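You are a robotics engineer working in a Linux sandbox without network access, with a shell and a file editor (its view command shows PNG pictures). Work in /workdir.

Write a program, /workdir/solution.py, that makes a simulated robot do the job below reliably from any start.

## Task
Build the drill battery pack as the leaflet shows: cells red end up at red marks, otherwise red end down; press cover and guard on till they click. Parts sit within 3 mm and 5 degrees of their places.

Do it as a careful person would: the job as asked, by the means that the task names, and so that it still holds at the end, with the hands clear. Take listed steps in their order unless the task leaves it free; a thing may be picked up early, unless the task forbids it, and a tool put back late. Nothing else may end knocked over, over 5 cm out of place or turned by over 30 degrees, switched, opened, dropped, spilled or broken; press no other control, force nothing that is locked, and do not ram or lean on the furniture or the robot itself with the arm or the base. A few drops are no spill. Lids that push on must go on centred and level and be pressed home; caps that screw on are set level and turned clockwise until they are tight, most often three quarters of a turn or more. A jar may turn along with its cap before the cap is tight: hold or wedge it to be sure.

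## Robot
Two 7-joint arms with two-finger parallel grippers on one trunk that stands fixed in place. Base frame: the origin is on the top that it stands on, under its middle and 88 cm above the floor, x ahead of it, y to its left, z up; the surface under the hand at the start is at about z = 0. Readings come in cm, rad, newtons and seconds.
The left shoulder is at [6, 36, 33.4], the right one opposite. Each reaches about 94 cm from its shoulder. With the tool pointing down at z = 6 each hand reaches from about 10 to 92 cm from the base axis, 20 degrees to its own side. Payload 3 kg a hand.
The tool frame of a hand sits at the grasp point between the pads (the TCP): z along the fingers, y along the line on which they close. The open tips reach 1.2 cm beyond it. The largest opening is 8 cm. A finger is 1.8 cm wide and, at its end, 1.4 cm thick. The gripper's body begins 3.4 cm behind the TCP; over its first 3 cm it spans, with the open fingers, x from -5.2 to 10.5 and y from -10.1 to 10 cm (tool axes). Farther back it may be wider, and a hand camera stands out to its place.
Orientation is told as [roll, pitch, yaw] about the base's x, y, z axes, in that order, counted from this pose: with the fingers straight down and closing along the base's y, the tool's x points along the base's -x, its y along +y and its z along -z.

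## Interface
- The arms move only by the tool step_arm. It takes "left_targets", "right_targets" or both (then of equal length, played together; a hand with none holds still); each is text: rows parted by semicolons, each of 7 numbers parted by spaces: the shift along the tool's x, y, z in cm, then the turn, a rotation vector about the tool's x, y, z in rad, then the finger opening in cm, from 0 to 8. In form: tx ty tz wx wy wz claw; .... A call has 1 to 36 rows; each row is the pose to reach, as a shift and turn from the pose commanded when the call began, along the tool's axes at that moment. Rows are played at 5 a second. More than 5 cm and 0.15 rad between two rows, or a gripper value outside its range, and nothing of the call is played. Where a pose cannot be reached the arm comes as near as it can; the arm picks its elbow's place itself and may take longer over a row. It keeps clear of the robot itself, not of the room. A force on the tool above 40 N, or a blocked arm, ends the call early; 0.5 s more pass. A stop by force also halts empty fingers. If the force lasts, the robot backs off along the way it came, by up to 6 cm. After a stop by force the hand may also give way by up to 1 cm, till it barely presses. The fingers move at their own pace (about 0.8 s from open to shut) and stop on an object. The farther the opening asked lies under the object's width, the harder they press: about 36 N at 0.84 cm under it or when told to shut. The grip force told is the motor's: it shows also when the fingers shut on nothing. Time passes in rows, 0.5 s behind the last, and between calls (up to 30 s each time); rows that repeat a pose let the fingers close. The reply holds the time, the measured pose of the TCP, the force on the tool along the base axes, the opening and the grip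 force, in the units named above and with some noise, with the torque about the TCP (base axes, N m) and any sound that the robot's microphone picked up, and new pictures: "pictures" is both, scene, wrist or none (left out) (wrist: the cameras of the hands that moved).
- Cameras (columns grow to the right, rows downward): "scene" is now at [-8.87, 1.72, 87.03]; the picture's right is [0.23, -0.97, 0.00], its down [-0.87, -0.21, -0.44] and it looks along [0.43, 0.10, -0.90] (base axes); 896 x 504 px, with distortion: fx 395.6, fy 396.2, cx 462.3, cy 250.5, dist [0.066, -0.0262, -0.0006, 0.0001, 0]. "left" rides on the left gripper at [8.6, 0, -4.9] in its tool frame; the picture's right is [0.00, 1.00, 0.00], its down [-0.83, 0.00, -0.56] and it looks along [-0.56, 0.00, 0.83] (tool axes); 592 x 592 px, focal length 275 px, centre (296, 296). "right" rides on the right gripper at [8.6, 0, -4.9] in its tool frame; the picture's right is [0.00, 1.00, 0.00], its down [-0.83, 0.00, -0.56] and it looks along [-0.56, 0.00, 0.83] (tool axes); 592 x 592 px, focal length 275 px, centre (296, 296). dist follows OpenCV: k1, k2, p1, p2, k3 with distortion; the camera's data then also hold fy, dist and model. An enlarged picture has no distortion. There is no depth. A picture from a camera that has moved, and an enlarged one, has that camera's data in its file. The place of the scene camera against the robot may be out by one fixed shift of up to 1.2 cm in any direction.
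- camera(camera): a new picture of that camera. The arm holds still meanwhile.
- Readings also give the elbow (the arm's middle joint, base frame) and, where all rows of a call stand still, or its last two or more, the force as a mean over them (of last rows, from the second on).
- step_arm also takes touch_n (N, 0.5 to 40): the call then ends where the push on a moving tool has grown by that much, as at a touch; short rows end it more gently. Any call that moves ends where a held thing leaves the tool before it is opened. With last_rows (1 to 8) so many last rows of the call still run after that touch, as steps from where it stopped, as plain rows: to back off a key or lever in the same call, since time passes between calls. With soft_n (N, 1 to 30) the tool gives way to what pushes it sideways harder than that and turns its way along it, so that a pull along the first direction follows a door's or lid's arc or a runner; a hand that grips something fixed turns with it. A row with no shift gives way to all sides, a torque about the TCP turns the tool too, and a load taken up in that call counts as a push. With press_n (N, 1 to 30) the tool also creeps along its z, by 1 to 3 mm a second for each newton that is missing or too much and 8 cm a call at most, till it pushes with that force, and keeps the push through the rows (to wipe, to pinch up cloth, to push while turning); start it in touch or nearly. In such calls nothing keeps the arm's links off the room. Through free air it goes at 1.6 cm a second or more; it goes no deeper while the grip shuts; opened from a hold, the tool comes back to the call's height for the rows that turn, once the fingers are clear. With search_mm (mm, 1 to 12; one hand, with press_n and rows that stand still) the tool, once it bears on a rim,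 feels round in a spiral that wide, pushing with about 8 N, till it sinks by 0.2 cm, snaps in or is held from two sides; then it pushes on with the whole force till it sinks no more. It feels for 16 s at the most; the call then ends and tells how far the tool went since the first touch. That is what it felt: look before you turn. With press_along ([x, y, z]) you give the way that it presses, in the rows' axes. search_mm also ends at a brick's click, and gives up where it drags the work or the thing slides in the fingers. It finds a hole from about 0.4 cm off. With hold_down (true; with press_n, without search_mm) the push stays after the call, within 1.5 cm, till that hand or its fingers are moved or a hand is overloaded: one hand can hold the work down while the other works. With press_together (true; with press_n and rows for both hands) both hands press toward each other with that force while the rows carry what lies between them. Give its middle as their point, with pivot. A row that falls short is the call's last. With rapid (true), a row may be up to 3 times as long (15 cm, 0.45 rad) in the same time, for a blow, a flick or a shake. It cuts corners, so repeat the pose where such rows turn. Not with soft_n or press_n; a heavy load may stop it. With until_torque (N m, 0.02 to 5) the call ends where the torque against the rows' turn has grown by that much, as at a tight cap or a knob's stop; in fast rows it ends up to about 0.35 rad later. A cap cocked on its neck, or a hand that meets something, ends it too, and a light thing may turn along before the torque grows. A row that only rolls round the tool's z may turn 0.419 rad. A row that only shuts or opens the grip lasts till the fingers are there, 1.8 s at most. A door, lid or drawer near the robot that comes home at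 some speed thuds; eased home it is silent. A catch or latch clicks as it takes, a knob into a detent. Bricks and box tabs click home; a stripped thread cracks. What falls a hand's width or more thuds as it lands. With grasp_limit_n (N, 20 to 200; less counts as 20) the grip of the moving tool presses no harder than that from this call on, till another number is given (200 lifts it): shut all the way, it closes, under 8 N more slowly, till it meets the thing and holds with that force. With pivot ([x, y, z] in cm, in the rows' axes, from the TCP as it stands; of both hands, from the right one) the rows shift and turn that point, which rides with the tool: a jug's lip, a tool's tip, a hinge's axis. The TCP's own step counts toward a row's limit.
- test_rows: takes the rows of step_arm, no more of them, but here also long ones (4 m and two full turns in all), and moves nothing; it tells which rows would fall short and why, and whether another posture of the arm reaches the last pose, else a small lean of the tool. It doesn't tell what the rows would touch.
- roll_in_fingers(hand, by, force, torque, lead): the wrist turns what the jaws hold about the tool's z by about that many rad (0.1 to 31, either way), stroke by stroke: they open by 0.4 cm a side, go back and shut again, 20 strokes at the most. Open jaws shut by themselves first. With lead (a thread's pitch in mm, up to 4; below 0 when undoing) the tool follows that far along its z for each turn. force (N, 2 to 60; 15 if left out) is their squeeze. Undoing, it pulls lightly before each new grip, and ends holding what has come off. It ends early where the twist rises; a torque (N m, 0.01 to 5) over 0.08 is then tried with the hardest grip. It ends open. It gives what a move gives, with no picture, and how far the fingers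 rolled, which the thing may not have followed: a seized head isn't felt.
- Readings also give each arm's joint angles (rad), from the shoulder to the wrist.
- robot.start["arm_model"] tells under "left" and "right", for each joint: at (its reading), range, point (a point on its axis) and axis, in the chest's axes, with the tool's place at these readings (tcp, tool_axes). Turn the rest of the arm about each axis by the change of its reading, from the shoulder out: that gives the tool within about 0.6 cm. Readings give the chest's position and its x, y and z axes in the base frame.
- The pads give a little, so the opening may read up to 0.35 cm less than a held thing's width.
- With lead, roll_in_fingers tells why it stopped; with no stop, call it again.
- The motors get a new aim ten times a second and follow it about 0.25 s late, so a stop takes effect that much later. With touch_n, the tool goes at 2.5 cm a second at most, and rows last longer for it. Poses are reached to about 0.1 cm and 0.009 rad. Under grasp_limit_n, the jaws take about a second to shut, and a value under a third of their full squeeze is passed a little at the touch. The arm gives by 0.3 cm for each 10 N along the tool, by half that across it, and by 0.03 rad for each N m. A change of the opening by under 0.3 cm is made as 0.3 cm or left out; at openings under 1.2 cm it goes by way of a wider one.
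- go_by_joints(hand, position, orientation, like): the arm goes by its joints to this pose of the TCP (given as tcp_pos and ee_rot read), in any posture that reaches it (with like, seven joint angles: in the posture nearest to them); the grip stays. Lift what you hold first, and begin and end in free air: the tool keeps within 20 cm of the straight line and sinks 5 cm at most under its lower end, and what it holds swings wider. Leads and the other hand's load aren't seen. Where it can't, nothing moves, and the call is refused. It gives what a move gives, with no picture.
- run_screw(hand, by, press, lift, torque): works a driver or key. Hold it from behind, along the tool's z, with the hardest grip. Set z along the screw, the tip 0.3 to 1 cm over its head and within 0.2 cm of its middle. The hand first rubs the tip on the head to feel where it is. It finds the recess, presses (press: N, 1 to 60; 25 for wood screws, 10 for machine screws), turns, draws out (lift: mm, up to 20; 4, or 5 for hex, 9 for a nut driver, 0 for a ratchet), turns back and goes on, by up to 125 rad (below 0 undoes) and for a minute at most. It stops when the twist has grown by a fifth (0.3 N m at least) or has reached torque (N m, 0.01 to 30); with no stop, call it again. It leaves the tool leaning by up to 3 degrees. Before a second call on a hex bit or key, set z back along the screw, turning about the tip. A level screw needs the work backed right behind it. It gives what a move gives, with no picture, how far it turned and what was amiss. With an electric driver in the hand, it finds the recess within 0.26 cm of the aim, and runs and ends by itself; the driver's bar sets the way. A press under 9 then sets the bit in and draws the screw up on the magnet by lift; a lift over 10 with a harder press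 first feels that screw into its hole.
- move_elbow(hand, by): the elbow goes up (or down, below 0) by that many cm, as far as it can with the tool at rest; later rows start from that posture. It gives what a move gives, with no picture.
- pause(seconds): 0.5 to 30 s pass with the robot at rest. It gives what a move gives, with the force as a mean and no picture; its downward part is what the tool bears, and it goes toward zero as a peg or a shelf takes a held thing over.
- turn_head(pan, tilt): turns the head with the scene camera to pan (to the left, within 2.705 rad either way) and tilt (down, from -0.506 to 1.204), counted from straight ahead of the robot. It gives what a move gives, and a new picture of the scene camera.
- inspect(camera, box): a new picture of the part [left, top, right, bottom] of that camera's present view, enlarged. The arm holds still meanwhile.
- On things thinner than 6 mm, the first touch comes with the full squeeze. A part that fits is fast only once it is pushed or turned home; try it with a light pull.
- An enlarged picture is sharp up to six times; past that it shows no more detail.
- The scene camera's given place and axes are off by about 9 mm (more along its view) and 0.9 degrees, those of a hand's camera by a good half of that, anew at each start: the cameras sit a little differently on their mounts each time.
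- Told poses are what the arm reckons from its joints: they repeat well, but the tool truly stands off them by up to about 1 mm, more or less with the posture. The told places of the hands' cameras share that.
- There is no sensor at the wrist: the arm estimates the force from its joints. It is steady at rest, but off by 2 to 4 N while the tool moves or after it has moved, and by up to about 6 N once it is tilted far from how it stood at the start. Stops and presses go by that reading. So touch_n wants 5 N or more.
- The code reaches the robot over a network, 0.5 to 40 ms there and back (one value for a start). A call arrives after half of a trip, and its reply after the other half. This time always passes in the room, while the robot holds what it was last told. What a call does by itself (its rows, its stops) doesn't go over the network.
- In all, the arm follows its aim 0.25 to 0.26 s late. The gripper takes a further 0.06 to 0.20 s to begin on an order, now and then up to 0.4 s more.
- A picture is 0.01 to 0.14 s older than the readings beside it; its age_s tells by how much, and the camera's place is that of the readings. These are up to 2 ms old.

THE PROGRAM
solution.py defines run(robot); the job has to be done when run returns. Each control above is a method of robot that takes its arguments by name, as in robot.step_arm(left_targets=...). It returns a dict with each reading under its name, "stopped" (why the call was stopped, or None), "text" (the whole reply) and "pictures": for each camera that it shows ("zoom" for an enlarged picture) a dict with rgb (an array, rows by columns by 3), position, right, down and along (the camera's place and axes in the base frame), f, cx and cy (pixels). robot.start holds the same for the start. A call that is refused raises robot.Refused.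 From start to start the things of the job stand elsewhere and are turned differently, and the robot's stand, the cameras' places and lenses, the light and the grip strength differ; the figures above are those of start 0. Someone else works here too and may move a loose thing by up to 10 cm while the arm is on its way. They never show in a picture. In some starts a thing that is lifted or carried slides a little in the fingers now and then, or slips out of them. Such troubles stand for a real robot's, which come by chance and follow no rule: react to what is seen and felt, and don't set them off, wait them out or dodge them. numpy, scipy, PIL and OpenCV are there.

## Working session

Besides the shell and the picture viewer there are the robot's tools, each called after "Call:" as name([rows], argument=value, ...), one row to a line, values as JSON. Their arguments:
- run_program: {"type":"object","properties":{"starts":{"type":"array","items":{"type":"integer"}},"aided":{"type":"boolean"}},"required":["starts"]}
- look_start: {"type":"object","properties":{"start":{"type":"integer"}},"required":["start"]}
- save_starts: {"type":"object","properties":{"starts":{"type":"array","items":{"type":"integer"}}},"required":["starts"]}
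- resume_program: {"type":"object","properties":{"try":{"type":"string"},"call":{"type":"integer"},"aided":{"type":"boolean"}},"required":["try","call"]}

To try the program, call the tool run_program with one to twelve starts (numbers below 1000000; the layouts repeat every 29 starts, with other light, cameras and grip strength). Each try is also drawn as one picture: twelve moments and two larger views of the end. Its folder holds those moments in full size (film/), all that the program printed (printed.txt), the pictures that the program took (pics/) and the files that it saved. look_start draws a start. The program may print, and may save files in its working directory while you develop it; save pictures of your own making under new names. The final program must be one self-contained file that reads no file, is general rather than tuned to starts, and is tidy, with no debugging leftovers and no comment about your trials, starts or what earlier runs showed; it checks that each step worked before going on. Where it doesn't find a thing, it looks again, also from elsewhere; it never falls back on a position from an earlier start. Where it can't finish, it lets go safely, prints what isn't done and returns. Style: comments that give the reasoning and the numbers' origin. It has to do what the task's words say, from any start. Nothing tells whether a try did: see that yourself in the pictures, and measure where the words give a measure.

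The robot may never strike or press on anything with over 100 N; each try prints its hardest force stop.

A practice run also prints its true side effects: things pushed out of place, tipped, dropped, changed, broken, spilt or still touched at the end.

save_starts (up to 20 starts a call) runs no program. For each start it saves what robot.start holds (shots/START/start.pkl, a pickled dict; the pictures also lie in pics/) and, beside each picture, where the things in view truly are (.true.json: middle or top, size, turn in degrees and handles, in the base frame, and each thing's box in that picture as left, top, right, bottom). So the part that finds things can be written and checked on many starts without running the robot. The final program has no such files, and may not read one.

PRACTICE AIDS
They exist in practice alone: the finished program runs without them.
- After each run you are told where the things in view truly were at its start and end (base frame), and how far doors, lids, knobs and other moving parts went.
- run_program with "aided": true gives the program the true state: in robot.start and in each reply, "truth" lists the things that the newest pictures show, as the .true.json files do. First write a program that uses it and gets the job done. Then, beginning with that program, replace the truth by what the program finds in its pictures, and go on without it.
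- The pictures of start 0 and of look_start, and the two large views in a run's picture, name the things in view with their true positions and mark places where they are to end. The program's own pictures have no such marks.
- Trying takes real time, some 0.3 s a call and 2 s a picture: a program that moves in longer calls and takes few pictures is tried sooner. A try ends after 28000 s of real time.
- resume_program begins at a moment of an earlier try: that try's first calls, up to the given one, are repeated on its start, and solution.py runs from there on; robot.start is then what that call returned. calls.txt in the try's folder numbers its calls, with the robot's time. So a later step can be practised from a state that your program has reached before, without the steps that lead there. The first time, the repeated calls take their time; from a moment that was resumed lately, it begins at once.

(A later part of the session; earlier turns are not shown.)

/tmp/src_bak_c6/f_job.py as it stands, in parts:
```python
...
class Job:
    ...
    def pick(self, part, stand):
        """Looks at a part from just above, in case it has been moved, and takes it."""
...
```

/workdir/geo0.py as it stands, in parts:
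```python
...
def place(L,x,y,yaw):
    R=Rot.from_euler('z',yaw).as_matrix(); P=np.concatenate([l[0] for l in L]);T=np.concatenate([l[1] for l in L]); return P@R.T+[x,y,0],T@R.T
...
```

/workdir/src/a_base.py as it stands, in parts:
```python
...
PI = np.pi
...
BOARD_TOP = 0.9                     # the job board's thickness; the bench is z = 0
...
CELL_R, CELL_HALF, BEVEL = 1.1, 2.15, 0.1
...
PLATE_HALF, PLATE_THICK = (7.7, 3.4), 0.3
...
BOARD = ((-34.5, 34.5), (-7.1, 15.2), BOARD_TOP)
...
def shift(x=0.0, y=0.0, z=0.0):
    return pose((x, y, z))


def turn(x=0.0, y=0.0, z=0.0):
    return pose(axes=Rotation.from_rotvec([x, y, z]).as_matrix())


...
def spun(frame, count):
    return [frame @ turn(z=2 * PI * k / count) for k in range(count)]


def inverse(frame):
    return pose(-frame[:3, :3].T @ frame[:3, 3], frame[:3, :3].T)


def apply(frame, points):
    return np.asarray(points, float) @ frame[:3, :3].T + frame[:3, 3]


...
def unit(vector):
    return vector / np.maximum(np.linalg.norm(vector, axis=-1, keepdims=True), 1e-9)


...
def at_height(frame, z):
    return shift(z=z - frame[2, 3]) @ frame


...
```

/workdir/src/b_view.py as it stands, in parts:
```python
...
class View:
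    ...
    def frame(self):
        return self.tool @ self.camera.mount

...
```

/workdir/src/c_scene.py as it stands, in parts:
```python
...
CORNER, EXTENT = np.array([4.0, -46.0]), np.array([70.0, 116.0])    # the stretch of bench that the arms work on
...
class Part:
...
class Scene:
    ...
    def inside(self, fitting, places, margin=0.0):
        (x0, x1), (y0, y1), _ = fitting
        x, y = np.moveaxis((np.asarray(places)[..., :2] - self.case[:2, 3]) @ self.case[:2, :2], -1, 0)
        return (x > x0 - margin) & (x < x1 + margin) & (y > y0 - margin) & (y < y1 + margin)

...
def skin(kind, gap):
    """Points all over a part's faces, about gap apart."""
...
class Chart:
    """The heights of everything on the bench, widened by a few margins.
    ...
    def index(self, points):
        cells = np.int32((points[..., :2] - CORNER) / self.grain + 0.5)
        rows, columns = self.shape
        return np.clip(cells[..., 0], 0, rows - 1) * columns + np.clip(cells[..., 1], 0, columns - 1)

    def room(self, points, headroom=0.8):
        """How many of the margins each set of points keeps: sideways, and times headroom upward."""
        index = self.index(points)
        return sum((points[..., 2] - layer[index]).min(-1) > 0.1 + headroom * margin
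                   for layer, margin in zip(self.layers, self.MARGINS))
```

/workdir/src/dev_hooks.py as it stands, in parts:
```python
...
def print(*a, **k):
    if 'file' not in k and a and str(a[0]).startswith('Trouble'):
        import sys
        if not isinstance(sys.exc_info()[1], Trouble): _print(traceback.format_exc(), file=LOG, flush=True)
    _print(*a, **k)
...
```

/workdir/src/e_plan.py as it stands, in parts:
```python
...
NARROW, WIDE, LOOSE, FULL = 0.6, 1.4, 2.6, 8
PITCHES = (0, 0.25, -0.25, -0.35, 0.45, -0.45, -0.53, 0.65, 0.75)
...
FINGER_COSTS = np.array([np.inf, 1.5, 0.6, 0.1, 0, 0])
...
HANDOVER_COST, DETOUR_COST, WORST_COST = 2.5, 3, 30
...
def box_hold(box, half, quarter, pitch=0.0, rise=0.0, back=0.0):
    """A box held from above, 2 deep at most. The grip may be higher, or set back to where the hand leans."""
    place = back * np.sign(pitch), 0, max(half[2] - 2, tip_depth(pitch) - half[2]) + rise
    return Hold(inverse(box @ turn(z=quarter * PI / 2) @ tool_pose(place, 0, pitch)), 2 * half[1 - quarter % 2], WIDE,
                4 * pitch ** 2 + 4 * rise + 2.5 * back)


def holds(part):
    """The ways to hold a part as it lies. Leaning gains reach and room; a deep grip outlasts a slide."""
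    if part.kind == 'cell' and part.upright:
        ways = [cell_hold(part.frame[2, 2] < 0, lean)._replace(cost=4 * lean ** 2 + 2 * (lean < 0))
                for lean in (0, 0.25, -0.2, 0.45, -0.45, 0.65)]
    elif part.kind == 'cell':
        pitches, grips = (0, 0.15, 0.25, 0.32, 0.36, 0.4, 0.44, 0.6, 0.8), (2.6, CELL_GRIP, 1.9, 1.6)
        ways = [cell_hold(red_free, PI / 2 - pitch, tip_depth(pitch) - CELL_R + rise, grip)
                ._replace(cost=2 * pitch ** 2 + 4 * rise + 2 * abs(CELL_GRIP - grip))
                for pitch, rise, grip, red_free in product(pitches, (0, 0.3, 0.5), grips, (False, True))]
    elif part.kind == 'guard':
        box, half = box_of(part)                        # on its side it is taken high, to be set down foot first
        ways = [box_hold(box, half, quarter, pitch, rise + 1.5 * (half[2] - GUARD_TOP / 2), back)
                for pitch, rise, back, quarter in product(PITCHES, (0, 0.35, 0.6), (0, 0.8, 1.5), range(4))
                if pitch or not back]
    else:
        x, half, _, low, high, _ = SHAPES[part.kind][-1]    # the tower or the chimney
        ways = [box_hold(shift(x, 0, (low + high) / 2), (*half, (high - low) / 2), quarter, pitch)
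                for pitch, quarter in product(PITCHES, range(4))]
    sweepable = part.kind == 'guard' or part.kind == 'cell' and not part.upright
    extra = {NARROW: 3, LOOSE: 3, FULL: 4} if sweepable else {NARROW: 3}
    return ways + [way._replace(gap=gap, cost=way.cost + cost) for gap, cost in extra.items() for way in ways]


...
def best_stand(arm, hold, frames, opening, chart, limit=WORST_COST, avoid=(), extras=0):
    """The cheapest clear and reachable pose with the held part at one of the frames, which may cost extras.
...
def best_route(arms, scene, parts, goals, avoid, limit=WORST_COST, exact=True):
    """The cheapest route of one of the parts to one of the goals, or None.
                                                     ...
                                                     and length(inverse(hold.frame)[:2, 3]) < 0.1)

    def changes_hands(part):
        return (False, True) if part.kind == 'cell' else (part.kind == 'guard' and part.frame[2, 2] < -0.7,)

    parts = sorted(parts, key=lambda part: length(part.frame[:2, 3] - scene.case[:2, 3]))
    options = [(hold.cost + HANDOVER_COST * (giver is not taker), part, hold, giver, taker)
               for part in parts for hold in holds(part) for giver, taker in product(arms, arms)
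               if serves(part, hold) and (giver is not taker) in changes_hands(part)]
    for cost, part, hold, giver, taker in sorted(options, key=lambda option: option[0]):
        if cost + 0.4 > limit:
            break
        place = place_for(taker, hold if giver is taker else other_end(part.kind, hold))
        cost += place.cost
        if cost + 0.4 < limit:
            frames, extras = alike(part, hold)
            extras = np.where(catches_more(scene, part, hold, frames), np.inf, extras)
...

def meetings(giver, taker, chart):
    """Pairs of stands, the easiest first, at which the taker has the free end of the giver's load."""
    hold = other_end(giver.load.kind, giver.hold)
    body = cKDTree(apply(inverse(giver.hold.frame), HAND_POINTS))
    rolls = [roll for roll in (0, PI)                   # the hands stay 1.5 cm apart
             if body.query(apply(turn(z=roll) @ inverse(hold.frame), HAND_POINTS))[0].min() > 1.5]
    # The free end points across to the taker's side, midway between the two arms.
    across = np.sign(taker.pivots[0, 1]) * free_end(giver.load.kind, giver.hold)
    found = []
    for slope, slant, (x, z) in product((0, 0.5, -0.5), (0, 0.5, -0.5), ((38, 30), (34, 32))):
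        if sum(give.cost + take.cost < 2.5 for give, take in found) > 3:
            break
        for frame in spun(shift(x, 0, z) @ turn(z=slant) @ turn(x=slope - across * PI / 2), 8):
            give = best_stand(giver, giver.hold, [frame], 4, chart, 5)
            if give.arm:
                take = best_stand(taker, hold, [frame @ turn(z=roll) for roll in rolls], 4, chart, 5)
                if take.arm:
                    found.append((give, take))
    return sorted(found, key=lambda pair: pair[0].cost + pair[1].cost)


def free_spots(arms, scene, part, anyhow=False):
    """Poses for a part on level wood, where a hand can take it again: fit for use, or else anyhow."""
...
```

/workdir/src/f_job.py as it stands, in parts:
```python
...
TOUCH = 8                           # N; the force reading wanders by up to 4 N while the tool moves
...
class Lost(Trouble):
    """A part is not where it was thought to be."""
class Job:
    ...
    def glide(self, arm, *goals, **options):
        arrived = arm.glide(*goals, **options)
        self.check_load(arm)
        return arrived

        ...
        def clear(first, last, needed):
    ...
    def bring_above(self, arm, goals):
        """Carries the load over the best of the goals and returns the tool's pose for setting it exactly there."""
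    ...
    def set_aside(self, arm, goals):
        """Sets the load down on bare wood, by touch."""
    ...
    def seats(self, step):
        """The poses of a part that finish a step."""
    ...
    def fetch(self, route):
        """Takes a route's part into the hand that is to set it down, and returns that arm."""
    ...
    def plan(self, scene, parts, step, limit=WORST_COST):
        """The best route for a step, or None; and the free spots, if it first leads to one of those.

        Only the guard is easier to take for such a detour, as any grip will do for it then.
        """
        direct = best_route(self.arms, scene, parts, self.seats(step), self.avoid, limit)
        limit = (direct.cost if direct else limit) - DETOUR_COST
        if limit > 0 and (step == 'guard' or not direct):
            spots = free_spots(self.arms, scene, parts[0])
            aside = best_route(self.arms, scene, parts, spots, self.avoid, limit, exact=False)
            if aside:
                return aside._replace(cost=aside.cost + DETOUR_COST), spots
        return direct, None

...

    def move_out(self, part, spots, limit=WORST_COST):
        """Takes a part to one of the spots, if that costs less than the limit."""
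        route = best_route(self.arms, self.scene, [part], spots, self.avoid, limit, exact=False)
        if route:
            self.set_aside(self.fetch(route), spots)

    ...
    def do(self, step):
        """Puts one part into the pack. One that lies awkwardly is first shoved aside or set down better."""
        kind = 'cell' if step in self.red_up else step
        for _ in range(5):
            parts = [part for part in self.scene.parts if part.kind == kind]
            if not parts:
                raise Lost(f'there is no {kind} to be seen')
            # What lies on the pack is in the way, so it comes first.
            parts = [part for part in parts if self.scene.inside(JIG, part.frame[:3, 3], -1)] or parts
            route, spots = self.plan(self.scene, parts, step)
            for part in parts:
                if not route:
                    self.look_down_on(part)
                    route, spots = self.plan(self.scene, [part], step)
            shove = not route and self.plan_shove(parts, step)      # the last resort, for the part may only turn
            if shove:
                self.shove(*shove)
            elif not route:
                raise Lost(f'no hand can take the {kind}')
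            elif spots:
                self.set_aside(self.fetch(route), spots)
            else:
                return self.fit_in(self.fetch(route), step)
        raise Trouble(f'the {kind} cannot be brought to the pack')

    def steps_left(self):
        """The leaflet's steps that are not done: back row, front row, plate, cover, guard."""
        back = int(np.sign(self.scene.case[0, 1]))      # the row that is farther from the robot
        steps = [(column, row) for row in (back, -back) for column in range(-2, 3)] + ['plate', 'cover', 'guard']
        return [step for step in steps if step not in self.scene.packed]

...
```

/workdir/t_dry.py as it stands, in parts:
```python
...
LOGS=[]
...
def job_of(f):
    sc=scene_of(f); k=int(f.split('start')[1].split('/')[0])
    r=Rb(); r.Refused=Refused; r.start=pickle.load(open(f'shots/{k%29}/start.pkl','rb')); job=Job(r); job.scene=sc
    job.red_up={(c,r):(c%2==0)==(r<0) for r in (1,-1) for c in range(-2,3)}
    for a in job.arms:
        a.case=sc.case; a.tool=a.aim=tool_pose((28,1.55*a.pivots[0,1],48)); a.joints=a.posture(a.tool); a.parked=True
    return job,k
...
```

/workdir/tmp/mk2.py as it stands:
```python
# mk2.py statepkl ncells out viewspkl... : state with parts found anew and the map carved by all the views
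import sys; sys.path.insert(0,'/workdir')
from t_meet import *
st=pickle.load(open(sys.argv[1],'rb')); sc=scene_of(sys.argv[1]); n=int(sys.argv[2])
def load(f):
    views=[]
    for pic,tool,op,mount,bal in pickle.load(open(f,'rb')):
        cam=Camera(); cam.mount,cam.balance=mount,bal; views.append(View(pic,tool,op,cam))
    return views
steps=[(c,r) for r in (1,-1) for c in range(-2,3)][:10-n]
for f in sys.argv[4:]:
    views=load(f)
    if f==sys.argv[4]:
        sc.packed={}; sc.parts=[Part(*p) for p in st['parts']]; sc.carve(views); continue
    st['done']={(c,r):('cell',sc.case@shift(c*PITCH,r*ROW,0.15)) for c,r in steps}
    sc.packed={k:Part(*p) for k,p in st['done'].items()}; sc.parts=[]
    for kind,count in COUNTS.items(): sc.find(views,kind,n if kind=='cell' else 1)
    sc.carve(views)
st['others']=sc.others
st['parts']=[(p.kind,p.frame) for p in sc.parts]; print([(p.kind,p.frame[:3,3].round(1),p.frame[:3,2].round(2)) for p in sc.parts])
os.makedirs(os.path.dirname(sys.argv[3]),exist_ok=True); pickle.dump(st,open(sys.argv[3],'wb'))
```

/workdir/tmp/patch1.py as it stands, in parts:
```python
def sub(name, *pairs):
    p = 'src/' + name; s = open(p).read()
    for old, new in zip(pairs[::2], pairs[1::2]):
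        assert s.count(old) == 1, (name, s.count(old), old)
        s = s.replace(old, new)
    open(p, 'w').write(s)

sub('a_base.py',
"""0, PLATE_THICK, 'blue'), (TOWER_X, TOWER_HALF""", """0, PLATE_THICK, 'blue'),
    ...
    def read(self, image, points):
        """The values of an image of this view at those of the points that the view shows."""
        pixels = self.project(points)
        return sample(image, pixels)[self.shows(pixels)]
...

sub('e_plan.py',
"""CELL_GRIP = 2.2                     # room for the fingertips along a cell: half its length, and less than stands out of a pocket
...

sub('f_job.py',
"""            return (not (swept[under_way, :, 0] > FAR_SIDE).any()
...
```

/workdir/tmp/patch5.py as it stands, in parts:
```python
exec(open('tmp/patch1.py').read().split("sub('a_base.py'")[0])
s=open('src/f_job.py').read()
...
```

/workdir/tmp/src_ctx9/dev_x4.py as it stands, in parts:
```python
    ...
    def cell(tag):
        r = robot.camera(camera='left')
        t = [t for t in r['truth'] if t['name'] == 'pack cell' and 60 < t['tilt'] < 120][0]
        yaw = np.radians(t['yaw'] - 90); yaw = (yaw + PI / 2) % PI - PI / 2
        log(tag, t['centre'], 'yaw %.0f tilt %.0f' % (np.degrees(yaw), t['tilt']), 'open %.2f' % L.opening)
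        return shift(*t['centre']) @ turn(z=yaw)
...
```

```bash
cd /workdir && cat > tmp/p17a.py <<'EOF'
exec(open('tmp/patch1.py').read().split("sub('a_base.py'")[0])
sub('e_plan.py',
"""    sweepable = part.kind == 'guard' or part.kind == 'cell' and not part.upright
    extra = {NARROW: 3, LOOSE: 3, FULL: 4} if sweepable else {NARROW: 3}
    return ways + [way._replace(gap=gap, cost=way.cost + cost) for gap, cost in extra.items() for way in ways]
""",
"""    rolls = part.kind == 'cell' and not part.upright
    extra = {NARROW: 3, LOOSE: 3, FULL: 4} if rolls or part.kind == 'guard' else {NARROW: 3}
    ways += [way._replace(gap=gap, cost=way.cost + cost) for gap, cost in extra.items() for way in ways]
    if rolls:                                           # of a cell that has rolled up to something, the ends are free
        by_ends = [box_hold(turn(y=-PI / 2), (CELL_HALF, CELL_R, CELL_R), quarter, pitch, back=back)
                   for pitch, back, quarter in product(PITCHES, (0, 0.5), (1, 3))]
        ways += [way._replace(cost=way.cost + 4) for way in by_ends]
    return ways
""",
"""    def changes_hands(part):
        return (False, True) if part.kind == 'cell' else (part.kind == 'guard' and part.frame[2, 2] < -0.7,)
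""",
"""    def changes_hands(part, hold):
        if part.kind == 'cell' and hold.width == 2 * CELL_R:        # so it has a free end
            return False, True
        return [part.kind == 'guard' and part.frame[2, 2] < -0.7]
""",
"in changes_hands(part)]", "in changes_hands(part, hold)]")
sub('f_job.py',
"spots = free_spots(self.arms, scene, parts[0])", "spots = free_spots(self.arms, scene, parts[0], anyhow=parts[0].kind == 'cell')")
EOF
python tmp/p17a.py && cat > t_roll.py <<'EOF'
# Monte-Carlo: the last cell rolls until it meets something; can the step be done (dry run)? t_roll.py seed seconds
from t_dry import *
files=[f for f in sorted(glob.glob('runs/04[125]_*/state0*.pkl')) if int(f[-7:-4])<48]
Job.look_down_on=lambda s,p: None
def case(f,sub):
    rng=np.random.default_rng(sub)
    job,k=job_of(f); sc=job.scene
    P=sc.places; sc.others[(P[...,0]<10)&(abs(P[...,1])<24)&(sc.others>20)]=0
    steps=job.steps_left(); cells=[p for p in sc.parts if p.kind=='cell']
    for st in steps[:9]:
        sc.parts.remove(cells.pop()); sc.packed[st]=Part('cell',job.seats(st)[0])
    part=cells[0]; ch=Chart(sc,[part]); S=skin('cell',.5)
    def at(xy,a):
        R=shift(*xy)@turn(z=a)@turn(x=PI/2); pts=apply(R,S); return shift(z=CELL_R+BOARD_TOP*sc.inside(BOARD,pts).any())@R
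    def free(fr): return ch.room(apply(fr,S)+(0,0,.75),0)>=1
    for _ in range(200):
        xy=sc.case[:2,3]+(rng.uniform(0,14),rng.uniform(-10,34)); a=rng.uniform(0,2*PI)
        if not free(at(xy,a)): continue
        d=np.array([np.cos(a),np.sin(a)]); n=0; b=a
        while n<300:
            for db in (0,.05,-.05,.1,-.1):
                if free(at(xy+.1*d,b+db)) and abs(b+db-a)<.8: xy=xy+.1*d; b+=db; break
            else: break
            n+=1
        if 20<n<300 and xy[0]>8: break
    else: return
    part.frame=at(xy,b); fr=part.frame.copy()
    LOGS.clear(); t0=time.time(); ok=True; C=[]
    fe0=Job.fetch; job.fetch=lambda r:(C.append('%.1f%s'%(r.cost,'E'*(r.pick.hold.width>4))),fe0(job,r))[1]
    sh0=Job.shove; job.shove=lambda *a:(C.append('shove'),sh0(job,*a))[1]
    try: job.do(steps[9])
    except Trouble as e: ok=False
    print('OK  ' if ok else 'FAIL',f[5:17],sub,'y%.0f'%sc.case[1,3],fr[:3,3].round(1),'axis',fr[:2,2].round(1),C,'%.0fs'%(time.time()-t0),[l[:40] for l in LOGS[:1]] if not ok else '',flush=True)
if __name__=='__main__':
    rng=np.random.default_rng(int(sys.argv[1])); T=time.time()+float(sys.argv[2])
    while time.time()<T: case(files[rng.integers(len(files))],int(rng.integers(1e6)))
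EOF
(python t_roll.py 1 480 > tmp/r1.txt 2>&1 & python t_roll.py 2 480 > tmp/r2.txt 2>&1; wait); cat tmp/r1.txt tmp/r2.txt | sort | cut -c1-150
```

```text
FAIL 042_start266 600100 y13 [35.3 56.7  1.1] axis [0.7 0.7] [] 72s ['  TROUBLE no hand can take the cell from']
FAIL 042_start270 91915 y13 [16.  35.6  1.1] axis [-0.2  1. ] [] 82s ['  TROUBLE no hand can take the cell from']
FAIL 042_start272 511821 y8 [15.4 36.6  1.1] axis [-0.3  1. ] [] 83s ['  TROUBLE no hand can take the cell ']
FAIL 045_start335 950463 y13 [56.6 23.5  1.1] axis [-1.  -0.2] [] 96s ['  TROUBLE no hand can take the cell ']
FAIL 045_start336 728560 y13 [38.5 54.6  1.1] axis [ 1.  -0.1] [] 80s ['  TROUBLE no hand can take the cell from']
OK   041_start232 144159 y13 [34.8 18.   2. ] axis [-0.3  1. ] ['shove', '7.9E', '10.6'] 255s 
OK   041_start251 298491 y13 [30.4 24.1  2. ] axis [-1.  0.] ['shove', '9.1'] 227s 
OK   041_start260 311831 y13 [22.6 24.   2. ] axis [-1.  0.] ['17.4', '11.7'] 45s 
OK   042_start268 814225 y3 [14.2 26.7  1.1] axis [0.2 1. ] ['19.0'] 7s 
OK   045_start337 261612 y8 [44.8 12.6  2. ] axis [-0.8 -0.6] ['11.4', '8.0'] 38s 
OK   045_start337 948649 y8 [45.4 18.   2. ] axis [ 0.9 -0.4] ['4.8'] 3s 
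```

```bash
cd /workdir && cat tmp/slips.py; python tmp/slips.py 2>&1 | cut -c1-200 | tail -60
```

```text
import glob,re
for f in sorted(glob.glob('runs/0[2-9]*/log.txt')):
    L=open(f).read().split('\n'); prev=None; pend=None
    for i,l in enumerate(L):
        if 'TROUBLE' in l and 'slipped' in l:
            m=re.search(r'\[([^\]]*)\]',L[i-1]); pend=(l.split()[2],m.group(1) if m else '',L[i-1].split()[2])
        if l.startswith(' found'):
            cur=eval(l[l.index('['):])
            if pend and (l.startswith(' found True') or not any(x.startswith(' found') for x in L[i+1:i+25])):
                new=[c for c in cur if not prev or not any(c[0]==p[0] and abs(c[1]-p[1])+abs(c[2]-p[2])<1 and abs(c[3]-p[3])<.3 for p in prev)]
                print(f[5:17],pend,l[7:11],new,'' if 'END' in L[-2] else 'cut'); pend=None
            if not pend: prev=cur
035_start12/ ('cell', '36.16  9.77 36.75', 'go_b') True [('ce', 40.9, 14.4, 0.0)] 
035_start12/ ('guard', '36.22 18.79 14.29', 'step') True [] 
035_start12/ ('cover', ' 37.42 -11.84  14.58', 'step') True [('gu', 29.4, -16.1, 1.0)] 
035_start12/ ('guard', '30.12 -8.36 17.1 ', 'go_b') True [('gu', 29.8, -10.9, 1.0)] 
035_start4/l ('cell', '26.23  9.93 17.98', 'step') Fals [] 
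035_start4/l ('cell', '28.75 34.55 14.81', 'step') Fals [('ce', 27.4, 31.1, 0.08)] 
035_start5/l ('cell', '32.2  24.01 16.14', 'step') True [('ce', 33.3, 24.1, -0.89)] 
035_start5/l ('cell', '28.18 44.14 15.66', 'step') True [('ce', 34.4, 24.1, 0.0)] 
035_start5/l ('guard', '45.   44.66 15.53', 'step') True [('gu', 49.1, 45.0, 1.0)] 
035_start6/l ('cell', '27.64 17.04 18.04', 'step') True [('ce', 6.8, 24.9, -0.0)] 
035_start6/l ('cell', '32.26 34.45 16.01', 'step') True [('ce', 13.0, 67.7, -0.0)] 
035_start6/l ('cell', '42.1  46.59 15.11', 'step') True [] 
038_start189 ('cell', '32.24 39.55 15.92', 'step') True [('ce', 36.6, 41.2, 0.0)] 
038_start190 ('cell', '38.52 34.37 15.92', 'step') True [('ce', 36.1, 35.7, 0.0)] 
038_start190 ('cover', ' 37.46 -11.89  15.97', 'step') True [('co', 37.3, -11.3, 1.0)] 
038_start191 ('cell', '29.92 33.85 15.99', 'step') True [] 
039_start197 ('cell', '38.57 29.17 15.97', 'step') True [('ce', 36.3, 32.0, 0.0)] 
039_start197 ('cell', '32.35 39.48 16.04', 'step') True [] 
039_start198 ('cell', '44.3  28.73 16.03', 'step') True [('ce', 47.3, 26.0, 0.0)] 
039_start198 ('plate', ' 19.54 -16.    22.01', 'step') True [('pl', 17.7, -16.5, 1.0), ('gu', 26.2, 23.4, 1.0)] 
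039_start199 ('cell', '46.72 35.01 25.34', 'step') True [('ce', 45.1, 17.7, 0.0)] 
039_start212 ('plate', '21.06 -8.02 31.9 ', 'go_b') True [('pl', 21.6, -6.9, 1.0)] 
039_start213 ('cell', '32.4  29.54 16.06', 'step') True [('co', 48.4, 25.0, 1.0), ('ce', 36.6, 25.4, -0.0)] 
041_start234 ('cell', '32.36 39.47 15.95', 'step') True [('ce', 32.3, 43.3, 0.0)] 
041_start235 ('cell', '32.31 23.99 16.06', 'step') True [('gu', 24.3, -1.3, 1.0), ('ce', 32.6, 30.9, 0.04), ('ce', 30.0, 24.8, -0.21)] 
041_start235 ('cell', '38.5  34.44 16.03', 'step') True [('ce', 37.4, 30.1, -0.0), ('ce', 12.9, 29.7, 0.0)] 
041_start235 ('cell', '32.24 44.69 16.03', 'step') True [('ce', 36.0, 45.3, 0.0)] 
041_start240 ('cell', '31.7  13.39 16.58', 'go_b') True [('ce', 24.9, -9.0, 1.0), ('ce', 34.5, 15.9, 0.0)] 
041_start240 ('cell', '24.8  -8.95 16.01', 'step') True [('ce', 26.5, -10.4, 0.0)] 
041_start245 ('cell', '32.19 39.54 29.99', 'step') True [('ce', 34.5, 21.6, 0.21)] 
041_start260 ('cell', '32.36 39.51 30.03', 'step') True [('ce', 33.6, 24.9, -1.0)] 
042_start265 ('cell', '32.19 44.76 16.04', 'step') True [('ce', 44.0, 53.1, -0.0)] 
042_start271 ('cell', '29.03 17.97 16.  ', 'step') True [('co', 38.0, -20.1, 1.0), ('ce', 25.9, 16.7, 0.0)] 
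042_start271 ('cell', '44.53 13.43 15.61', 'step') True [('ce', 45.2, 13.7, -1.0)] 
042_start271 ('cell', '45.25 13.65 14.89', 'step') True [('ce', 49.4, 15.9, 0.0)] 
043_start293 ('guard', '36.02 -5.97 40.95', 'step') True [('gu', 41.0, -27.6, -1.0)] 
043_start293 ('guard', '36.03 -5.95 17.98', 'step') True [('gu', 35.1, 1.9, 1.0)] 
043_start304 ('guard', '36.   -6.04 40.98', 'step') True [('gu', 35.2, -10.0, 0.0)] 
043_start305 ('guard', '36.01 -6.06 18.02', 'step') True [('gu', 36.7, -8.2, 0.83)] 
043_start306 ('cell', '32.31 23.91 15.88', 'step') True [('ce', 29.9, 26.7, 0.22)] 
043_start306 ('cell', '31.16 16.04 16.  ', 'go_b') True [('ce', 36.7, 1.2, 0.04)] 
043_start306 ('cell', '36.03 35.58 14.91', 'go_b') True [('ce', 52.1, 50.8, 0.0)] 
043_start307 ('guard', '36.01 -5.95 40.98', 'step') True [('gu', 58.6, -24.6, -1.0)] 
043_start308 ('plate', ' 25.68 -10.83  16.01', 'step') True [] 
043_start308 ('guard', ' 35.98 -10.92  40.98', 'step') True [('gu', 45.0, 0.7, -1.0)] 
043_start308 ('guard', '32.11 -9.65 20.1 ', 'go_b') True [('gu', 18.4, -4.5, 1.0)] 
043_start309 ('guard', '35.97 30.01 17.98', 'step') True [('gu', 35.4, 31.0, 1.0)] 
043_start310 ('guard', '35.99 -6.02 41.05', 'step') True [('gu', 44.7, 21.4, -1.0), ('ce', 46.1, 25.5, 0.0)] 
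043_start311 ('guard', '35.98 -6.01 30.95', 'step') True [('gu', 4.4, -7.2, -1.0)] 
043_start311 ('guard', '35.99 -5.98 18.02', 'step') True [('gu', 45.8, 10.8, -1.0)] 
043_start312 ('cell', '38.48 39.55 15.98', 'step') Fals [('ce', 29.9, 10.4, -1.0), ('ce', 38.3, 53.0, 0.0)] 
043_start312 ('cell', '36.23 27.18 15.98', 'go_b') True [('ce', 32.9, 30.2, 0.0), ('ce', 14.3, 35.1, -0.03)] 
043_start313 ('cell', '32.26 24.   15.86', 'step') True [] 
043_start313 ('guard', '35.97 -5.99 40.99', 'step') True [('gu', 15.2, 3.6, 1.0)] 
043_start314 ('guard', ' 35.97 -16.04  30.99', 'step') True [('gu', 9.7, -23.2, -1.0)] 
045_start331 ('cell', '38.52 29.18 15.86', 'step') True [('ce', 36.1, 29.2, -0.0)] 
045_start331 ('cell', '38.47 39.64 15.98', 'step') True [('ce', 39.0, 37.3, 0.0)] 
045_start334 ('cell', '28.81 32.87 30.45', 'go_b') True [('ce', 29.1, 33.0, -1.0)] 
045_start334 ('cell', '44.68 41.58 15.99', 'step') True [('ce', 48.5, 38.5, 0.0)] 
045_start339 ('cell', '29.32 35.74 15.84', 'step') True [('gu', 39.6, 15.5, 1.0), ('ce', 23.2, 33.1, -0.0)] 
```

```bash
cd /workdir && cp bak/src_run045/*.py src/ && grep -l SHOVE runs/0[3-4]*/log.txt | head -20; cat src/dev_inject2.py; sed -n 1,35p src/dev_hooks.py
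```

```text
runs/038_start189/log.txt
runs/042_start271/log.txt
runs/043_start306/log.txt
runs/043_start308/log.txt


# ======== dev: rehearse rare recoveries (tumbled guard, cell put in the wrong way, no click in the grip)
INJ = {}
def inj(s):
    if not INJ:
        rng = INJ['rng'] = np.random.default_rng(int(s.robot.start['pictures']['left']['rgb'].sum()))
        INJ.update(n={}, guard=[0, 3], wrong=int(rng.integers(10)) if rng.random() < .5 else -1, fitted=0,
                   noclick=[k for k in ('cover', 'guard') if rng.random() < .4])
        log(' INJ', INJ['wrong'], INJ['noclick'])
    return INJ['rng']
_draw = Job.draw_out
def draw_out(s, arm):
    _draw(s, arm)
    kind, rng = arm.load.kind, inj(s)
    n = INJ['n'][kind] = INJ['n'].get(kind, -1) + 1
    if kind == 'guard' and n in INJ['guard']:
        y = s.scene.case[1, 3] + (17 if arm is s.left else -19)
        try: s.travel(arm, tool_pose((36, y, 17), 0, rng.uniform(.7, 1.1)) @ turn(x=rng.uniform(-.3, .3)))
        except Trouble: pass
        log(' DROP', kind, arm.tool[:3, 3])
        arm.grip = arm.hold.width + 1.5
        arm.glide(shift(z=1) @ arm.aim, hold=2)
        arm.set_grip(0); s.check_load(arm)
Job.draw_out = draw_out
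_do = Job.do
def do(s, step):
    inj(s)
    if step in s.red_up:
        INJ['fitted'] += 1
        if INJ['fitted'] - 1 == INJ['wrong']:
            log(' WRONG WAY', step); s.red_up[step] = not s.red_up[step]
            try: _do(s, step)
            finally: s.red_up[step] = not s.red_up[step]
            return
    _do(s, step)
Job.do = do
_home = Job.press_home
def press_home(s, arm, clicks):
    if arm.load and arm.load.kind in INJ['noclick']:
        INJ['noclick'].remove(arm.load.kind); log(' NO PRESS'); return False
    return _home(s, arm, clicks)
Job.press_home = press_home


# ======== dev hooks
import pickle, time, traceback
np.set_printoptions(precision=3, suppress=True, linewidth=200)
LOG = open('log.txt', 'w')
_print = print
def print(*a, **k):
    if 'file' not in k and a and str(a[0]).startswith('Trouble'):
        import sys
        if not isinstance(sys.exc_info()[1], Trouble): _print(traceback.format_exc(), file=LOG, flush=True)
    _print(*a, **k)
def log(*a): print(*a, file=LOG, flush=True)
def pk(v): return (dict(rgb=v.raw, f=v.focal, cx=v.centre[0]+.5, cy=v.centre[1]+.5), v.tool, v.opening, v.camera.mount, v.camera.balance)
class Spy:
    def __init__(s, r): s.r, s.n, s.t, s.pics = r, 0, 0, 0
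    def __getattr__(s, name):
        a = getattr(s.r, name)
        if name in ('start', 'Refused'): return a
        def f(**k):
            s.n += 1
            try: r = a(**k)
            except s.r.Refused as e:
                s.n -= 1; log('  %s REFUSED %s' % (name, str(e)[:100]), k.get('hand'), np.round(k.get('position', 0), 1), np.round(k.get('orientation', 0), 2), np.round(k.get('like', 0), 1)); raise
            s.t = r.get('time', s.t)
            odd = [l for l in r['text'].split('\n') if not l.startswith(('left_', 'right_', 'time', 'chest', 'head', 'truth', 'left joints allow', 'right joints allow', 'hardest', 'stops so far', 'every row'))]
            if name in ('step_arm', 'go_by_joints'):
                h = k.get('hand') or ('left' if 'left_targets' in k else 'right')
                log('  #%d %.1f %s %s' % (s.n, s.t, name[:4], h[0]), np.round(r[h+'_tcp_pos'], 2), 'o%.2f' % r[h+'_opening'], 'F', r[h+'_contact_force'], 'q', np.round(r[h+'_joint angles'], 1), {x: y for x, y in k.items() if x.endswith(('_n', '_mm'))} or '', ' | '.join(odd)[:700 if 'press_n' in k else 200])
            elif name == 'test_rows' and odd: log('  #%d' % s.n, name, ' | '.join(odd)[:200])
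            elif name != 'test_rows': log('  #%d %s' % (s.n, name))
            return r
        return f
def wrap(cls, name, before=None, after=None):
    old = getattr(cls, name)
```

```bash
cd /workdir && for r in 038_start189 042_start271 043_start308; do echo == $r; grep -v '^  #' runs/$r/log.txt | grep -A7 SHOVE | cut -c1-170 | head -24; done
```

```text
== 038_start189
 SHOVE guard [22.825 27.63   0.905] r c9.2 tilt0.35 yaw150 [22.428 29.416  2.591] [-0.499 -0.867  0.   ] [3.49  6.068 0.   ]
  refit 0.98 [-0.036 -0.013  0.021] [ 0.    -0.     0.015]
 route 2.0 guard [26.3 33.6  0.9] [-0.  0.  1.] r c1.1 tilt0.25 yaw-165 gap 1.4 -> r c0.6 tilt0.25 yaw-180
  refit 0.26 [-0.152 -1.004  0.001] [-0.    0.   -0.28]
 TROUBLE the guard is not where it was
 TROUBLE the right hand has no clear way
 found True [('gu', 25.9, 29.2, 1.0)]
 found True [('gu', 25.9, 29.2, 1.0)]
== 042_start271
 SHOVE cell [49.392 15.829  1.123] r c0.7 tilt0.75 yaw150 [49.108 17.258  2.464] [-0.499 -0.867  0.   ] [3.494 6.066 0.   ]
  refit 0.88 [-0.015 -0.014 -0.   ] [ 0.     0.011 -0.   ]
 route 10.8 cell [52.9 21.9  1.1] [-0.89 -0.45  0.  ] r c1.3 tilt0.00 yaw27 gap 8 -> l c0.0 tilt0.00 yaw0
  refit 0.98 [ 0.365 -0.392  0.018] [-0.     0.067 -0.   ]
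  held 0.88 (2) [-0.17   0.028  0.118] [ 0.    -0.012 -0.014]
 ASIDE
  lowered -0.10 [ 0.023  0.003  0.1    0.    -0.002  0.001]
 route 4.5 cell [48.3 23.5  2.1] [ 0.  0. -1.] r c0.1 tilt0.00 yaw-30 gap 1.4 -> l c1.9 tilt0.00 yaw-90
== 043_start308
 SHOVE guard [45.169  0.728  1.548] r c11.4 tilt0.60 yaw10 [45.337 -0.202  3.254] [ 0.001  0.955 -0.296] [-0.009 -7.     0.   ]
  refit 0.74 [-0.034 -0.038 -0.009] [ 0.     0.    -0.003]
 route 12.0 guard [45.1 -6.3  1.5] [-0.  0. -1.] l c2.6 tilt0.45 yaw-5 gap 2.6 -> r c0.0 tilt0.00 yaw-0
  refit 0.69 [-0.282  0.181  0.025] [-0.     0.    -0.119]
  held 0.85 (2) [-0.136 -0.146 -0.107] [-0.    -0.004 -0.014]
 ASIDE
  go_by_joints REFUSED it found no way there; nothing moved right [ 36.6 -10.4  16. ] [-0. -0. -0.] [ 0.5 -0.1  0.2  2.7  0.   0.5  0.7]
 TROUBLE the guard slipped out of the right hand
```

```bash
cd /workdir && cat > tmp/p17b.py <<'EOF'
exec(open('tmp/patch1.py').read().split("sub('a_base.py'")[0])
sub('e_plan.py',
"""def meetings(giver, taker, chart):""",
'''def sweeps(scene, plate, cell):
    """The strokes with which the link plate's long edge can rake a cell into the open: cost, first pose and move.

    The plate reaches 10 beyond the hand, and is flat enough to pass under whatever hangs over the cell.
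    """
    foot = np.r_[cell.frame[:2, 3], apply(cell.frame, skin('cell', 0.8))[:, 2].min()]
    local = abs(apply(inverse(cell.frame), np.dstack([scene.places, np.full(scene.shape, cell.frame[2, 3])])))
    low = copy(scene)                                   # only what stands at the plate's height
    low.others = scene.others * ~(scene.free[np.searchsorted(scene.LEVELS, foot[2] + CELL_R)]
                                  | (local < (CELL_R + 0.3, CELL_R + 0.3, CELL_HALF + 0.3)).all(-1))
    above, below = Chart(scene, [plate, cell]), Chart(low, [plate, cell])
    # A hand wants up to 12 between a cell and anything high enough for its body to meet.
    wants = np.maximum(12 - scene.GRAIN * ndimage.distance_transform_edt(above.layers[0].reshape(scene.shape) < 4), 0)
    found, distances = [], np.arange(0, 20, 0.5)
    for way, side in product(spun(shift(*foot), 24), (0, PI)):              # the stroke goes along its y
        moves, strokes = distances[:, None] * way[:3, 1], []
        # The edge starts clear of the cell's corners and meets it at half height. The farther its
        # end reaches past the cell's middle, the less likely the cell is to slip round it.
        for run_up, past in product((3, 6), (1.6, 1, 0.4)):
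            start = way @ shift(0, -run_up - PLATE_HALF[1], CELL_R + 0.1) @ turn(z=side) @ shift(PLATE_HALF[0] - past)
            points = apply(start, skin('plate', 0.8)) + moves[:, None]
            spots = foot + (0, 0, 0.4) + np.maximum(distances - run_up + CELL_HALF, 0)[:, None] * way[:3, 1]
            rooms = np.minimum.accumulate(np.minimum(below.room(points, 0), 5 * below.room(spots[:, None], 0)))
            ends = FINGER_COSTS[above.room(points, 0)]                      # it comes and goes straight from above
            costs = FINGER_COSTS[rooms] + ends[0] + ends + wants.flat[above.index(spots)] + 0.1 * distances - 3 * past
            costs[distances < run_up + 3] = np.inf
            strokes.append((costs.min(), start, moves[costs.argmin()]))
        found.append(min(strokes, key=lambda stroke: stroke[0]))
    return sorted(found, key=lambda stroke: stroke[0])


def best_sweep(arms, scene, plate, cells, avoid):
    """The cheapest stroke that a hand can make with the plate: the plate's route, first pose and move; or None."""
    chart, best, limit = Chart(scene, [plate]), None, WORST_COST
    for cost, start, move in [stroke for cell in cells for stroke in sweeps(scene, plate, cell)[:12]]:
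        route = cost < limit and best_route(arms, scene, [plate], [start], avoid, limit - cost)
        if route:
            _, arm, hold, _, _ = route.place
            stands = [best_stand(arm, hold, [shift(*share * move) @ start], hold.width, chart, avoid=avoid)
                      for share in np.linspace(0, 1, 6)]
            cost += route.cost - route.place.cost + max(stand.cost for stand in stands)
            if cost < limit:
                best, limit = (route, start, move), cost
    return best


def meetings(giver, taker, chart):''')
sub('f_job.py',
"""    def move_out(self, part, spots, limit=WORST_COST):""",
'''    def rake(self, cells):
        """Rakes out a cell that no hand can get near with the link plate, and puts that back where it lay."""
        plate = next((part for part in self.scene.parts if part.kind == 'plate'), None)
        sweep = plate and best_sweep(self.arms, self.scene, plate, cells, self.avoid)
        if not sweep:
            return
        (route, start, move), home = sweep, plate.frame
        arm = self.fetch(route)
        self.avoid.append((arm.side, route.place.tool))                     # another time, another stroke
        tool = self.bring_above(arm, [start])
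        if not self.glide(arm, tool, shift(*move) @ tool, pace=0.3, hold=1, touch_n=TOUCH):
            self.glide(arm, at_height(tool, arm.aim[2, 3]), pace=1)         # back to where it can rise
        self.glide(arm, shift(*-0.5 * unit(move)) @ arm.aim, pace=0.3, touch_n=TOUCH)
        self.set_aside(arm, [home])

    def move_out(self, part, spots, limit=WORST_COST):''',
"""            elif not route:
                raise Lost(f'no hand can take the {kind}')
""",
"""            elif not route:
                if kind == 'cell':
                    self.rake(parts)
                raise Lost(f'no hand can take the {kind} where it lay')
""")
EOF
python tmp/p17b.py && cat > t_rake.py <<'EOF'
# t_rake.py K [x y heading] : the strokes for the last cell of a stored state
from t_dry import *
def desc(s):
    z=s.tool[:3,2]; return '%s c%.1f tilt%.2f yaw%.0f tcp %s'%(s.arm.side[0].upper(),s.cost,np.arccos(np.clip(-z[2],-1,1)),np.degrees(np.arctan2(-s.tool[1,0],-s.tool[0,0])),s.tool[:3,3].round(1))
def full(f):
    job,k=job_of(f); st=pickle.load(open(f,'rb')); sc=job.scene
    sc.free=np.unpackbits(st['free'])[:sc.free.size].reshape(sc.free.shape).astype(bool); return job
def draw(sc,cell,sw,K=3):
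    H=sc.others; im=cv2.applyColorMap(np.uint8(np.clip(H/35,0,1)*255),cv2.COLORMAP_JET).copy(); im[H==0]=255
    im[(H>0)&~sc.free[4]]//=3
    im=cv2.resize(im,None,fx=K,fy=K,interpolation=cv2.INTER_NEAREST)
    things=[(p.kind,p.frame,(0,0,0)) for p in sc.parts+[Part('case',sc.case)]]
    if sw: things+=[('plate',sw[1],(255,0,255)),('plate',shift(*sw[2])@sw[1],(0,160,0))]
    for kind,fr,col in things:
        for q in apply(fr,skin(kind,.3)):
            u=(q[:2]-CORNER)/sc.GRAIN*K; cv2.circle(im,(int(u[1]),int(u[0])),1,col,-1)
    u=((cell.frame[:2,3]-CORNER)/.15*K).astype(int); im=np.pad(im,((400,400),(400,400),(0,0)))
    return cv2.resize(im[u[0]:u[0]+800,u[1]:u[1]+800][::-1,::-1],(500,500),interpolation=cv2.INTER_AREA)
def test(f,*xyh):
    job=full(f if not f.isdigit() else f'tmp/st/start{f}/state.pkl'); sc=job.scene
    cells=[p for p in sc.parts if p.kind=='cell']
    if xyh:
        for st in job.steps_left()[:len(cells)-1]: sc.parts.remove(cells.pop()); sc.packed[st]=Part('cell',job.seats(st)[0])
        x,y,h=xyh; cells[0].frame=shift(x,y,1.1+.9*sc.inside(BOARD,np.array([x,y])))@turn(z=np.radians(h))@turn(y=PI/2)
    plate=[p for p in sc.parts if p.kind=='plate'][0]; t0=time.time()
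    S=sweeps(sc,plate,cells[0]); print(f,cells[0].frame[:3,3].round(1),'%.0fs'%(time.time()-t0),[('%.1f'%c,m[:2].round(0).tolist()) for c,s,m in S[:6]])
    sw=best_sweep(job.arms,sc,plate,cells,[])
    print('   ',sw and (desc(sw[0].pick),desc(sw[0].place),sw[2].round(1)),'%.0fs'%(time.time()-t0),flush=True)
    return draw(sc,cells[0],sw)
if __name__=='__main__':
    ims=[test(*[a if i==0 else float(a) for i,a in enumerate(arg.split(','))]) for arg in sys.argv[1:]]
    while len(ims)%3: ims.append(ims[0]*0)
    cv2.imwrite('tmp/a.png',np.vstack([np.hstack(ims[i:i+3]) for i in range(0,len(ims),3)]))
EOF
sed -i "s/^st\['others'\]=sc.others/st['others']=sc.others; st['free']=np.packbits(sc.free)/" tmp/mk2.py
python tmp/mk2.py runs/043_start306/state064.pkl 1 tmp/st/start306/state.pkl runs/043_start306/views064.pkl runs/043_start306/views467.pkl >/dev/null &
python tmp/mk2.py runs/039_start199/state040.pkl 1 tmp/st/start199/state.pkl runs/039_start199/views040.pkl runs/039_start199/views237.pkl > /dev/null; wait
ls runs/041_start235/*.pkl runs/043_start312/*.pkl | tr '\n' ' '
timeout 500 python t_rake.py 351 306 199 $(ls runs/041_start235/state0*.pkl | head -1),12.9,29.7,50 $(ls runs/043_start312/state0*.pkl | head -1),14.3,35.1,85 $(ls runs/045_start336/state0*.pkl | head -1),38.5,54.6,0
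```

```text
runs/041_start235/state053.pkl runs/041_start235/state079.pkl runs/041_start235/views039.pkl runs/041_start235/views079.pkl runs/041_start235/views129.pkl runs/041_start235/views139.pkl runs/041_start235/views297.pkl runs/041_start235/views340.pkl runs/041_start235/views354.pkl runs/041_start235/views364.pkl runs/041_start235/views380.pkl runs/041_start235/views390.pkl runs/041_start235/views406.pkl runs/041_start235/views416.pkl runs/041_start235/views432.pkl runs/041_start235/views442.pkl runs/041_start235/views456.pkl runs/041_start235/views466.pkl runs/041_start235/views480.pkl runs/041_start235/views490.pkl runs/043_start312/state039.pkl runs/043_start312/views039.pkl runs/043_start312/views157.pkl runs/043_start312/views167.pkl runs/043_start312/views188.pkl runs/043_start312/views198.pkl runs/043_start312/views253.pkl runs/043_start312/views263.pkl runs/043_start312/views409.pkl runs/043_start312/views423.pkl runs/043_start312/views433.pkl runs/043_start312/views449.pkl runs/043_start312/views459.pkl runs/043_start312/views475.pkl runs/043_start312/views485.pkl runs/043_start312/views499.pkl runs/043_start312/views509.pkl runs/043_start312/views523.pkl runs/043_start312/views533.pkl runs/043_start312/views547.pkl runs/043_start312/views557.pkl 351 [58.7 38.7  1. ] 2s [('3.5', [-3.0, -11.0]), ('5.7', [-0.0, -12.0]), ('6.6', [3.0, 11.0]), ('7.4', [0.0, 10.0]), ('8.2', [4.0, -14.0]), ('8.4', [-3.0, 13.0])]
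    None 6s
306 [52.1 50.7  1.1] 2s [('inf', [0.0, 0.0]), ('inf', [0.0, 0.0]), ('inf', [-0.0, 0.0]), ('inf', [-0.0, 0.0]), ('inf', [-0.0, 0.0]), ('inf', [-0.0, 0.0])]
    None 3s
199 [45.1 17.7  1.2] 1s [('inf', [0.0, 0.0]), ('inf', [0.0, 0.0]), ('inf', [-0.0, 0.0]), ('inf', [-0.0, 0.0]), ('inf', [-0.0, 0.0]), ('inf', [-0.0, 0.0])]
    None 2s
runs/041_start235/state053.pkl [12.9 29.7  1.1] 1s [('inf', [0.0, 0.0]), ('inf', [0.0, 0.0]), ('inf', [-0.0, 0.0]), ('inf', [-0.0, 0.0]), ('inf', [-0.0, 0.0]), ('inf', [-0.0, 0.0])]
    None 2s
runs/043_start312/state039.pkl [14.3 35.1  1.1] 1s [('4.8', [-0.0, -18.0]), ('5.5', [0.0, 18.0]), ('inf', [0.0, 0.0]), ('inf', [-0.0, 0.0]), ('inf', [-0.0, 0.0]), ('inf', [-0.0, 0.0])]
    None 2s
runs/045_start336/state040.pkl [38.5 54.6  1.1] 1s [('inf', [0.0, 0.0]), ('inf', [0.0, 0.0]), ('inf', [-0.0, 0.0]), ('inf', [-0.0, 0.0]), ('inf', [-0.0, 0.0]), ('inf', [-0.0, 0.0])]
    None 2s
```

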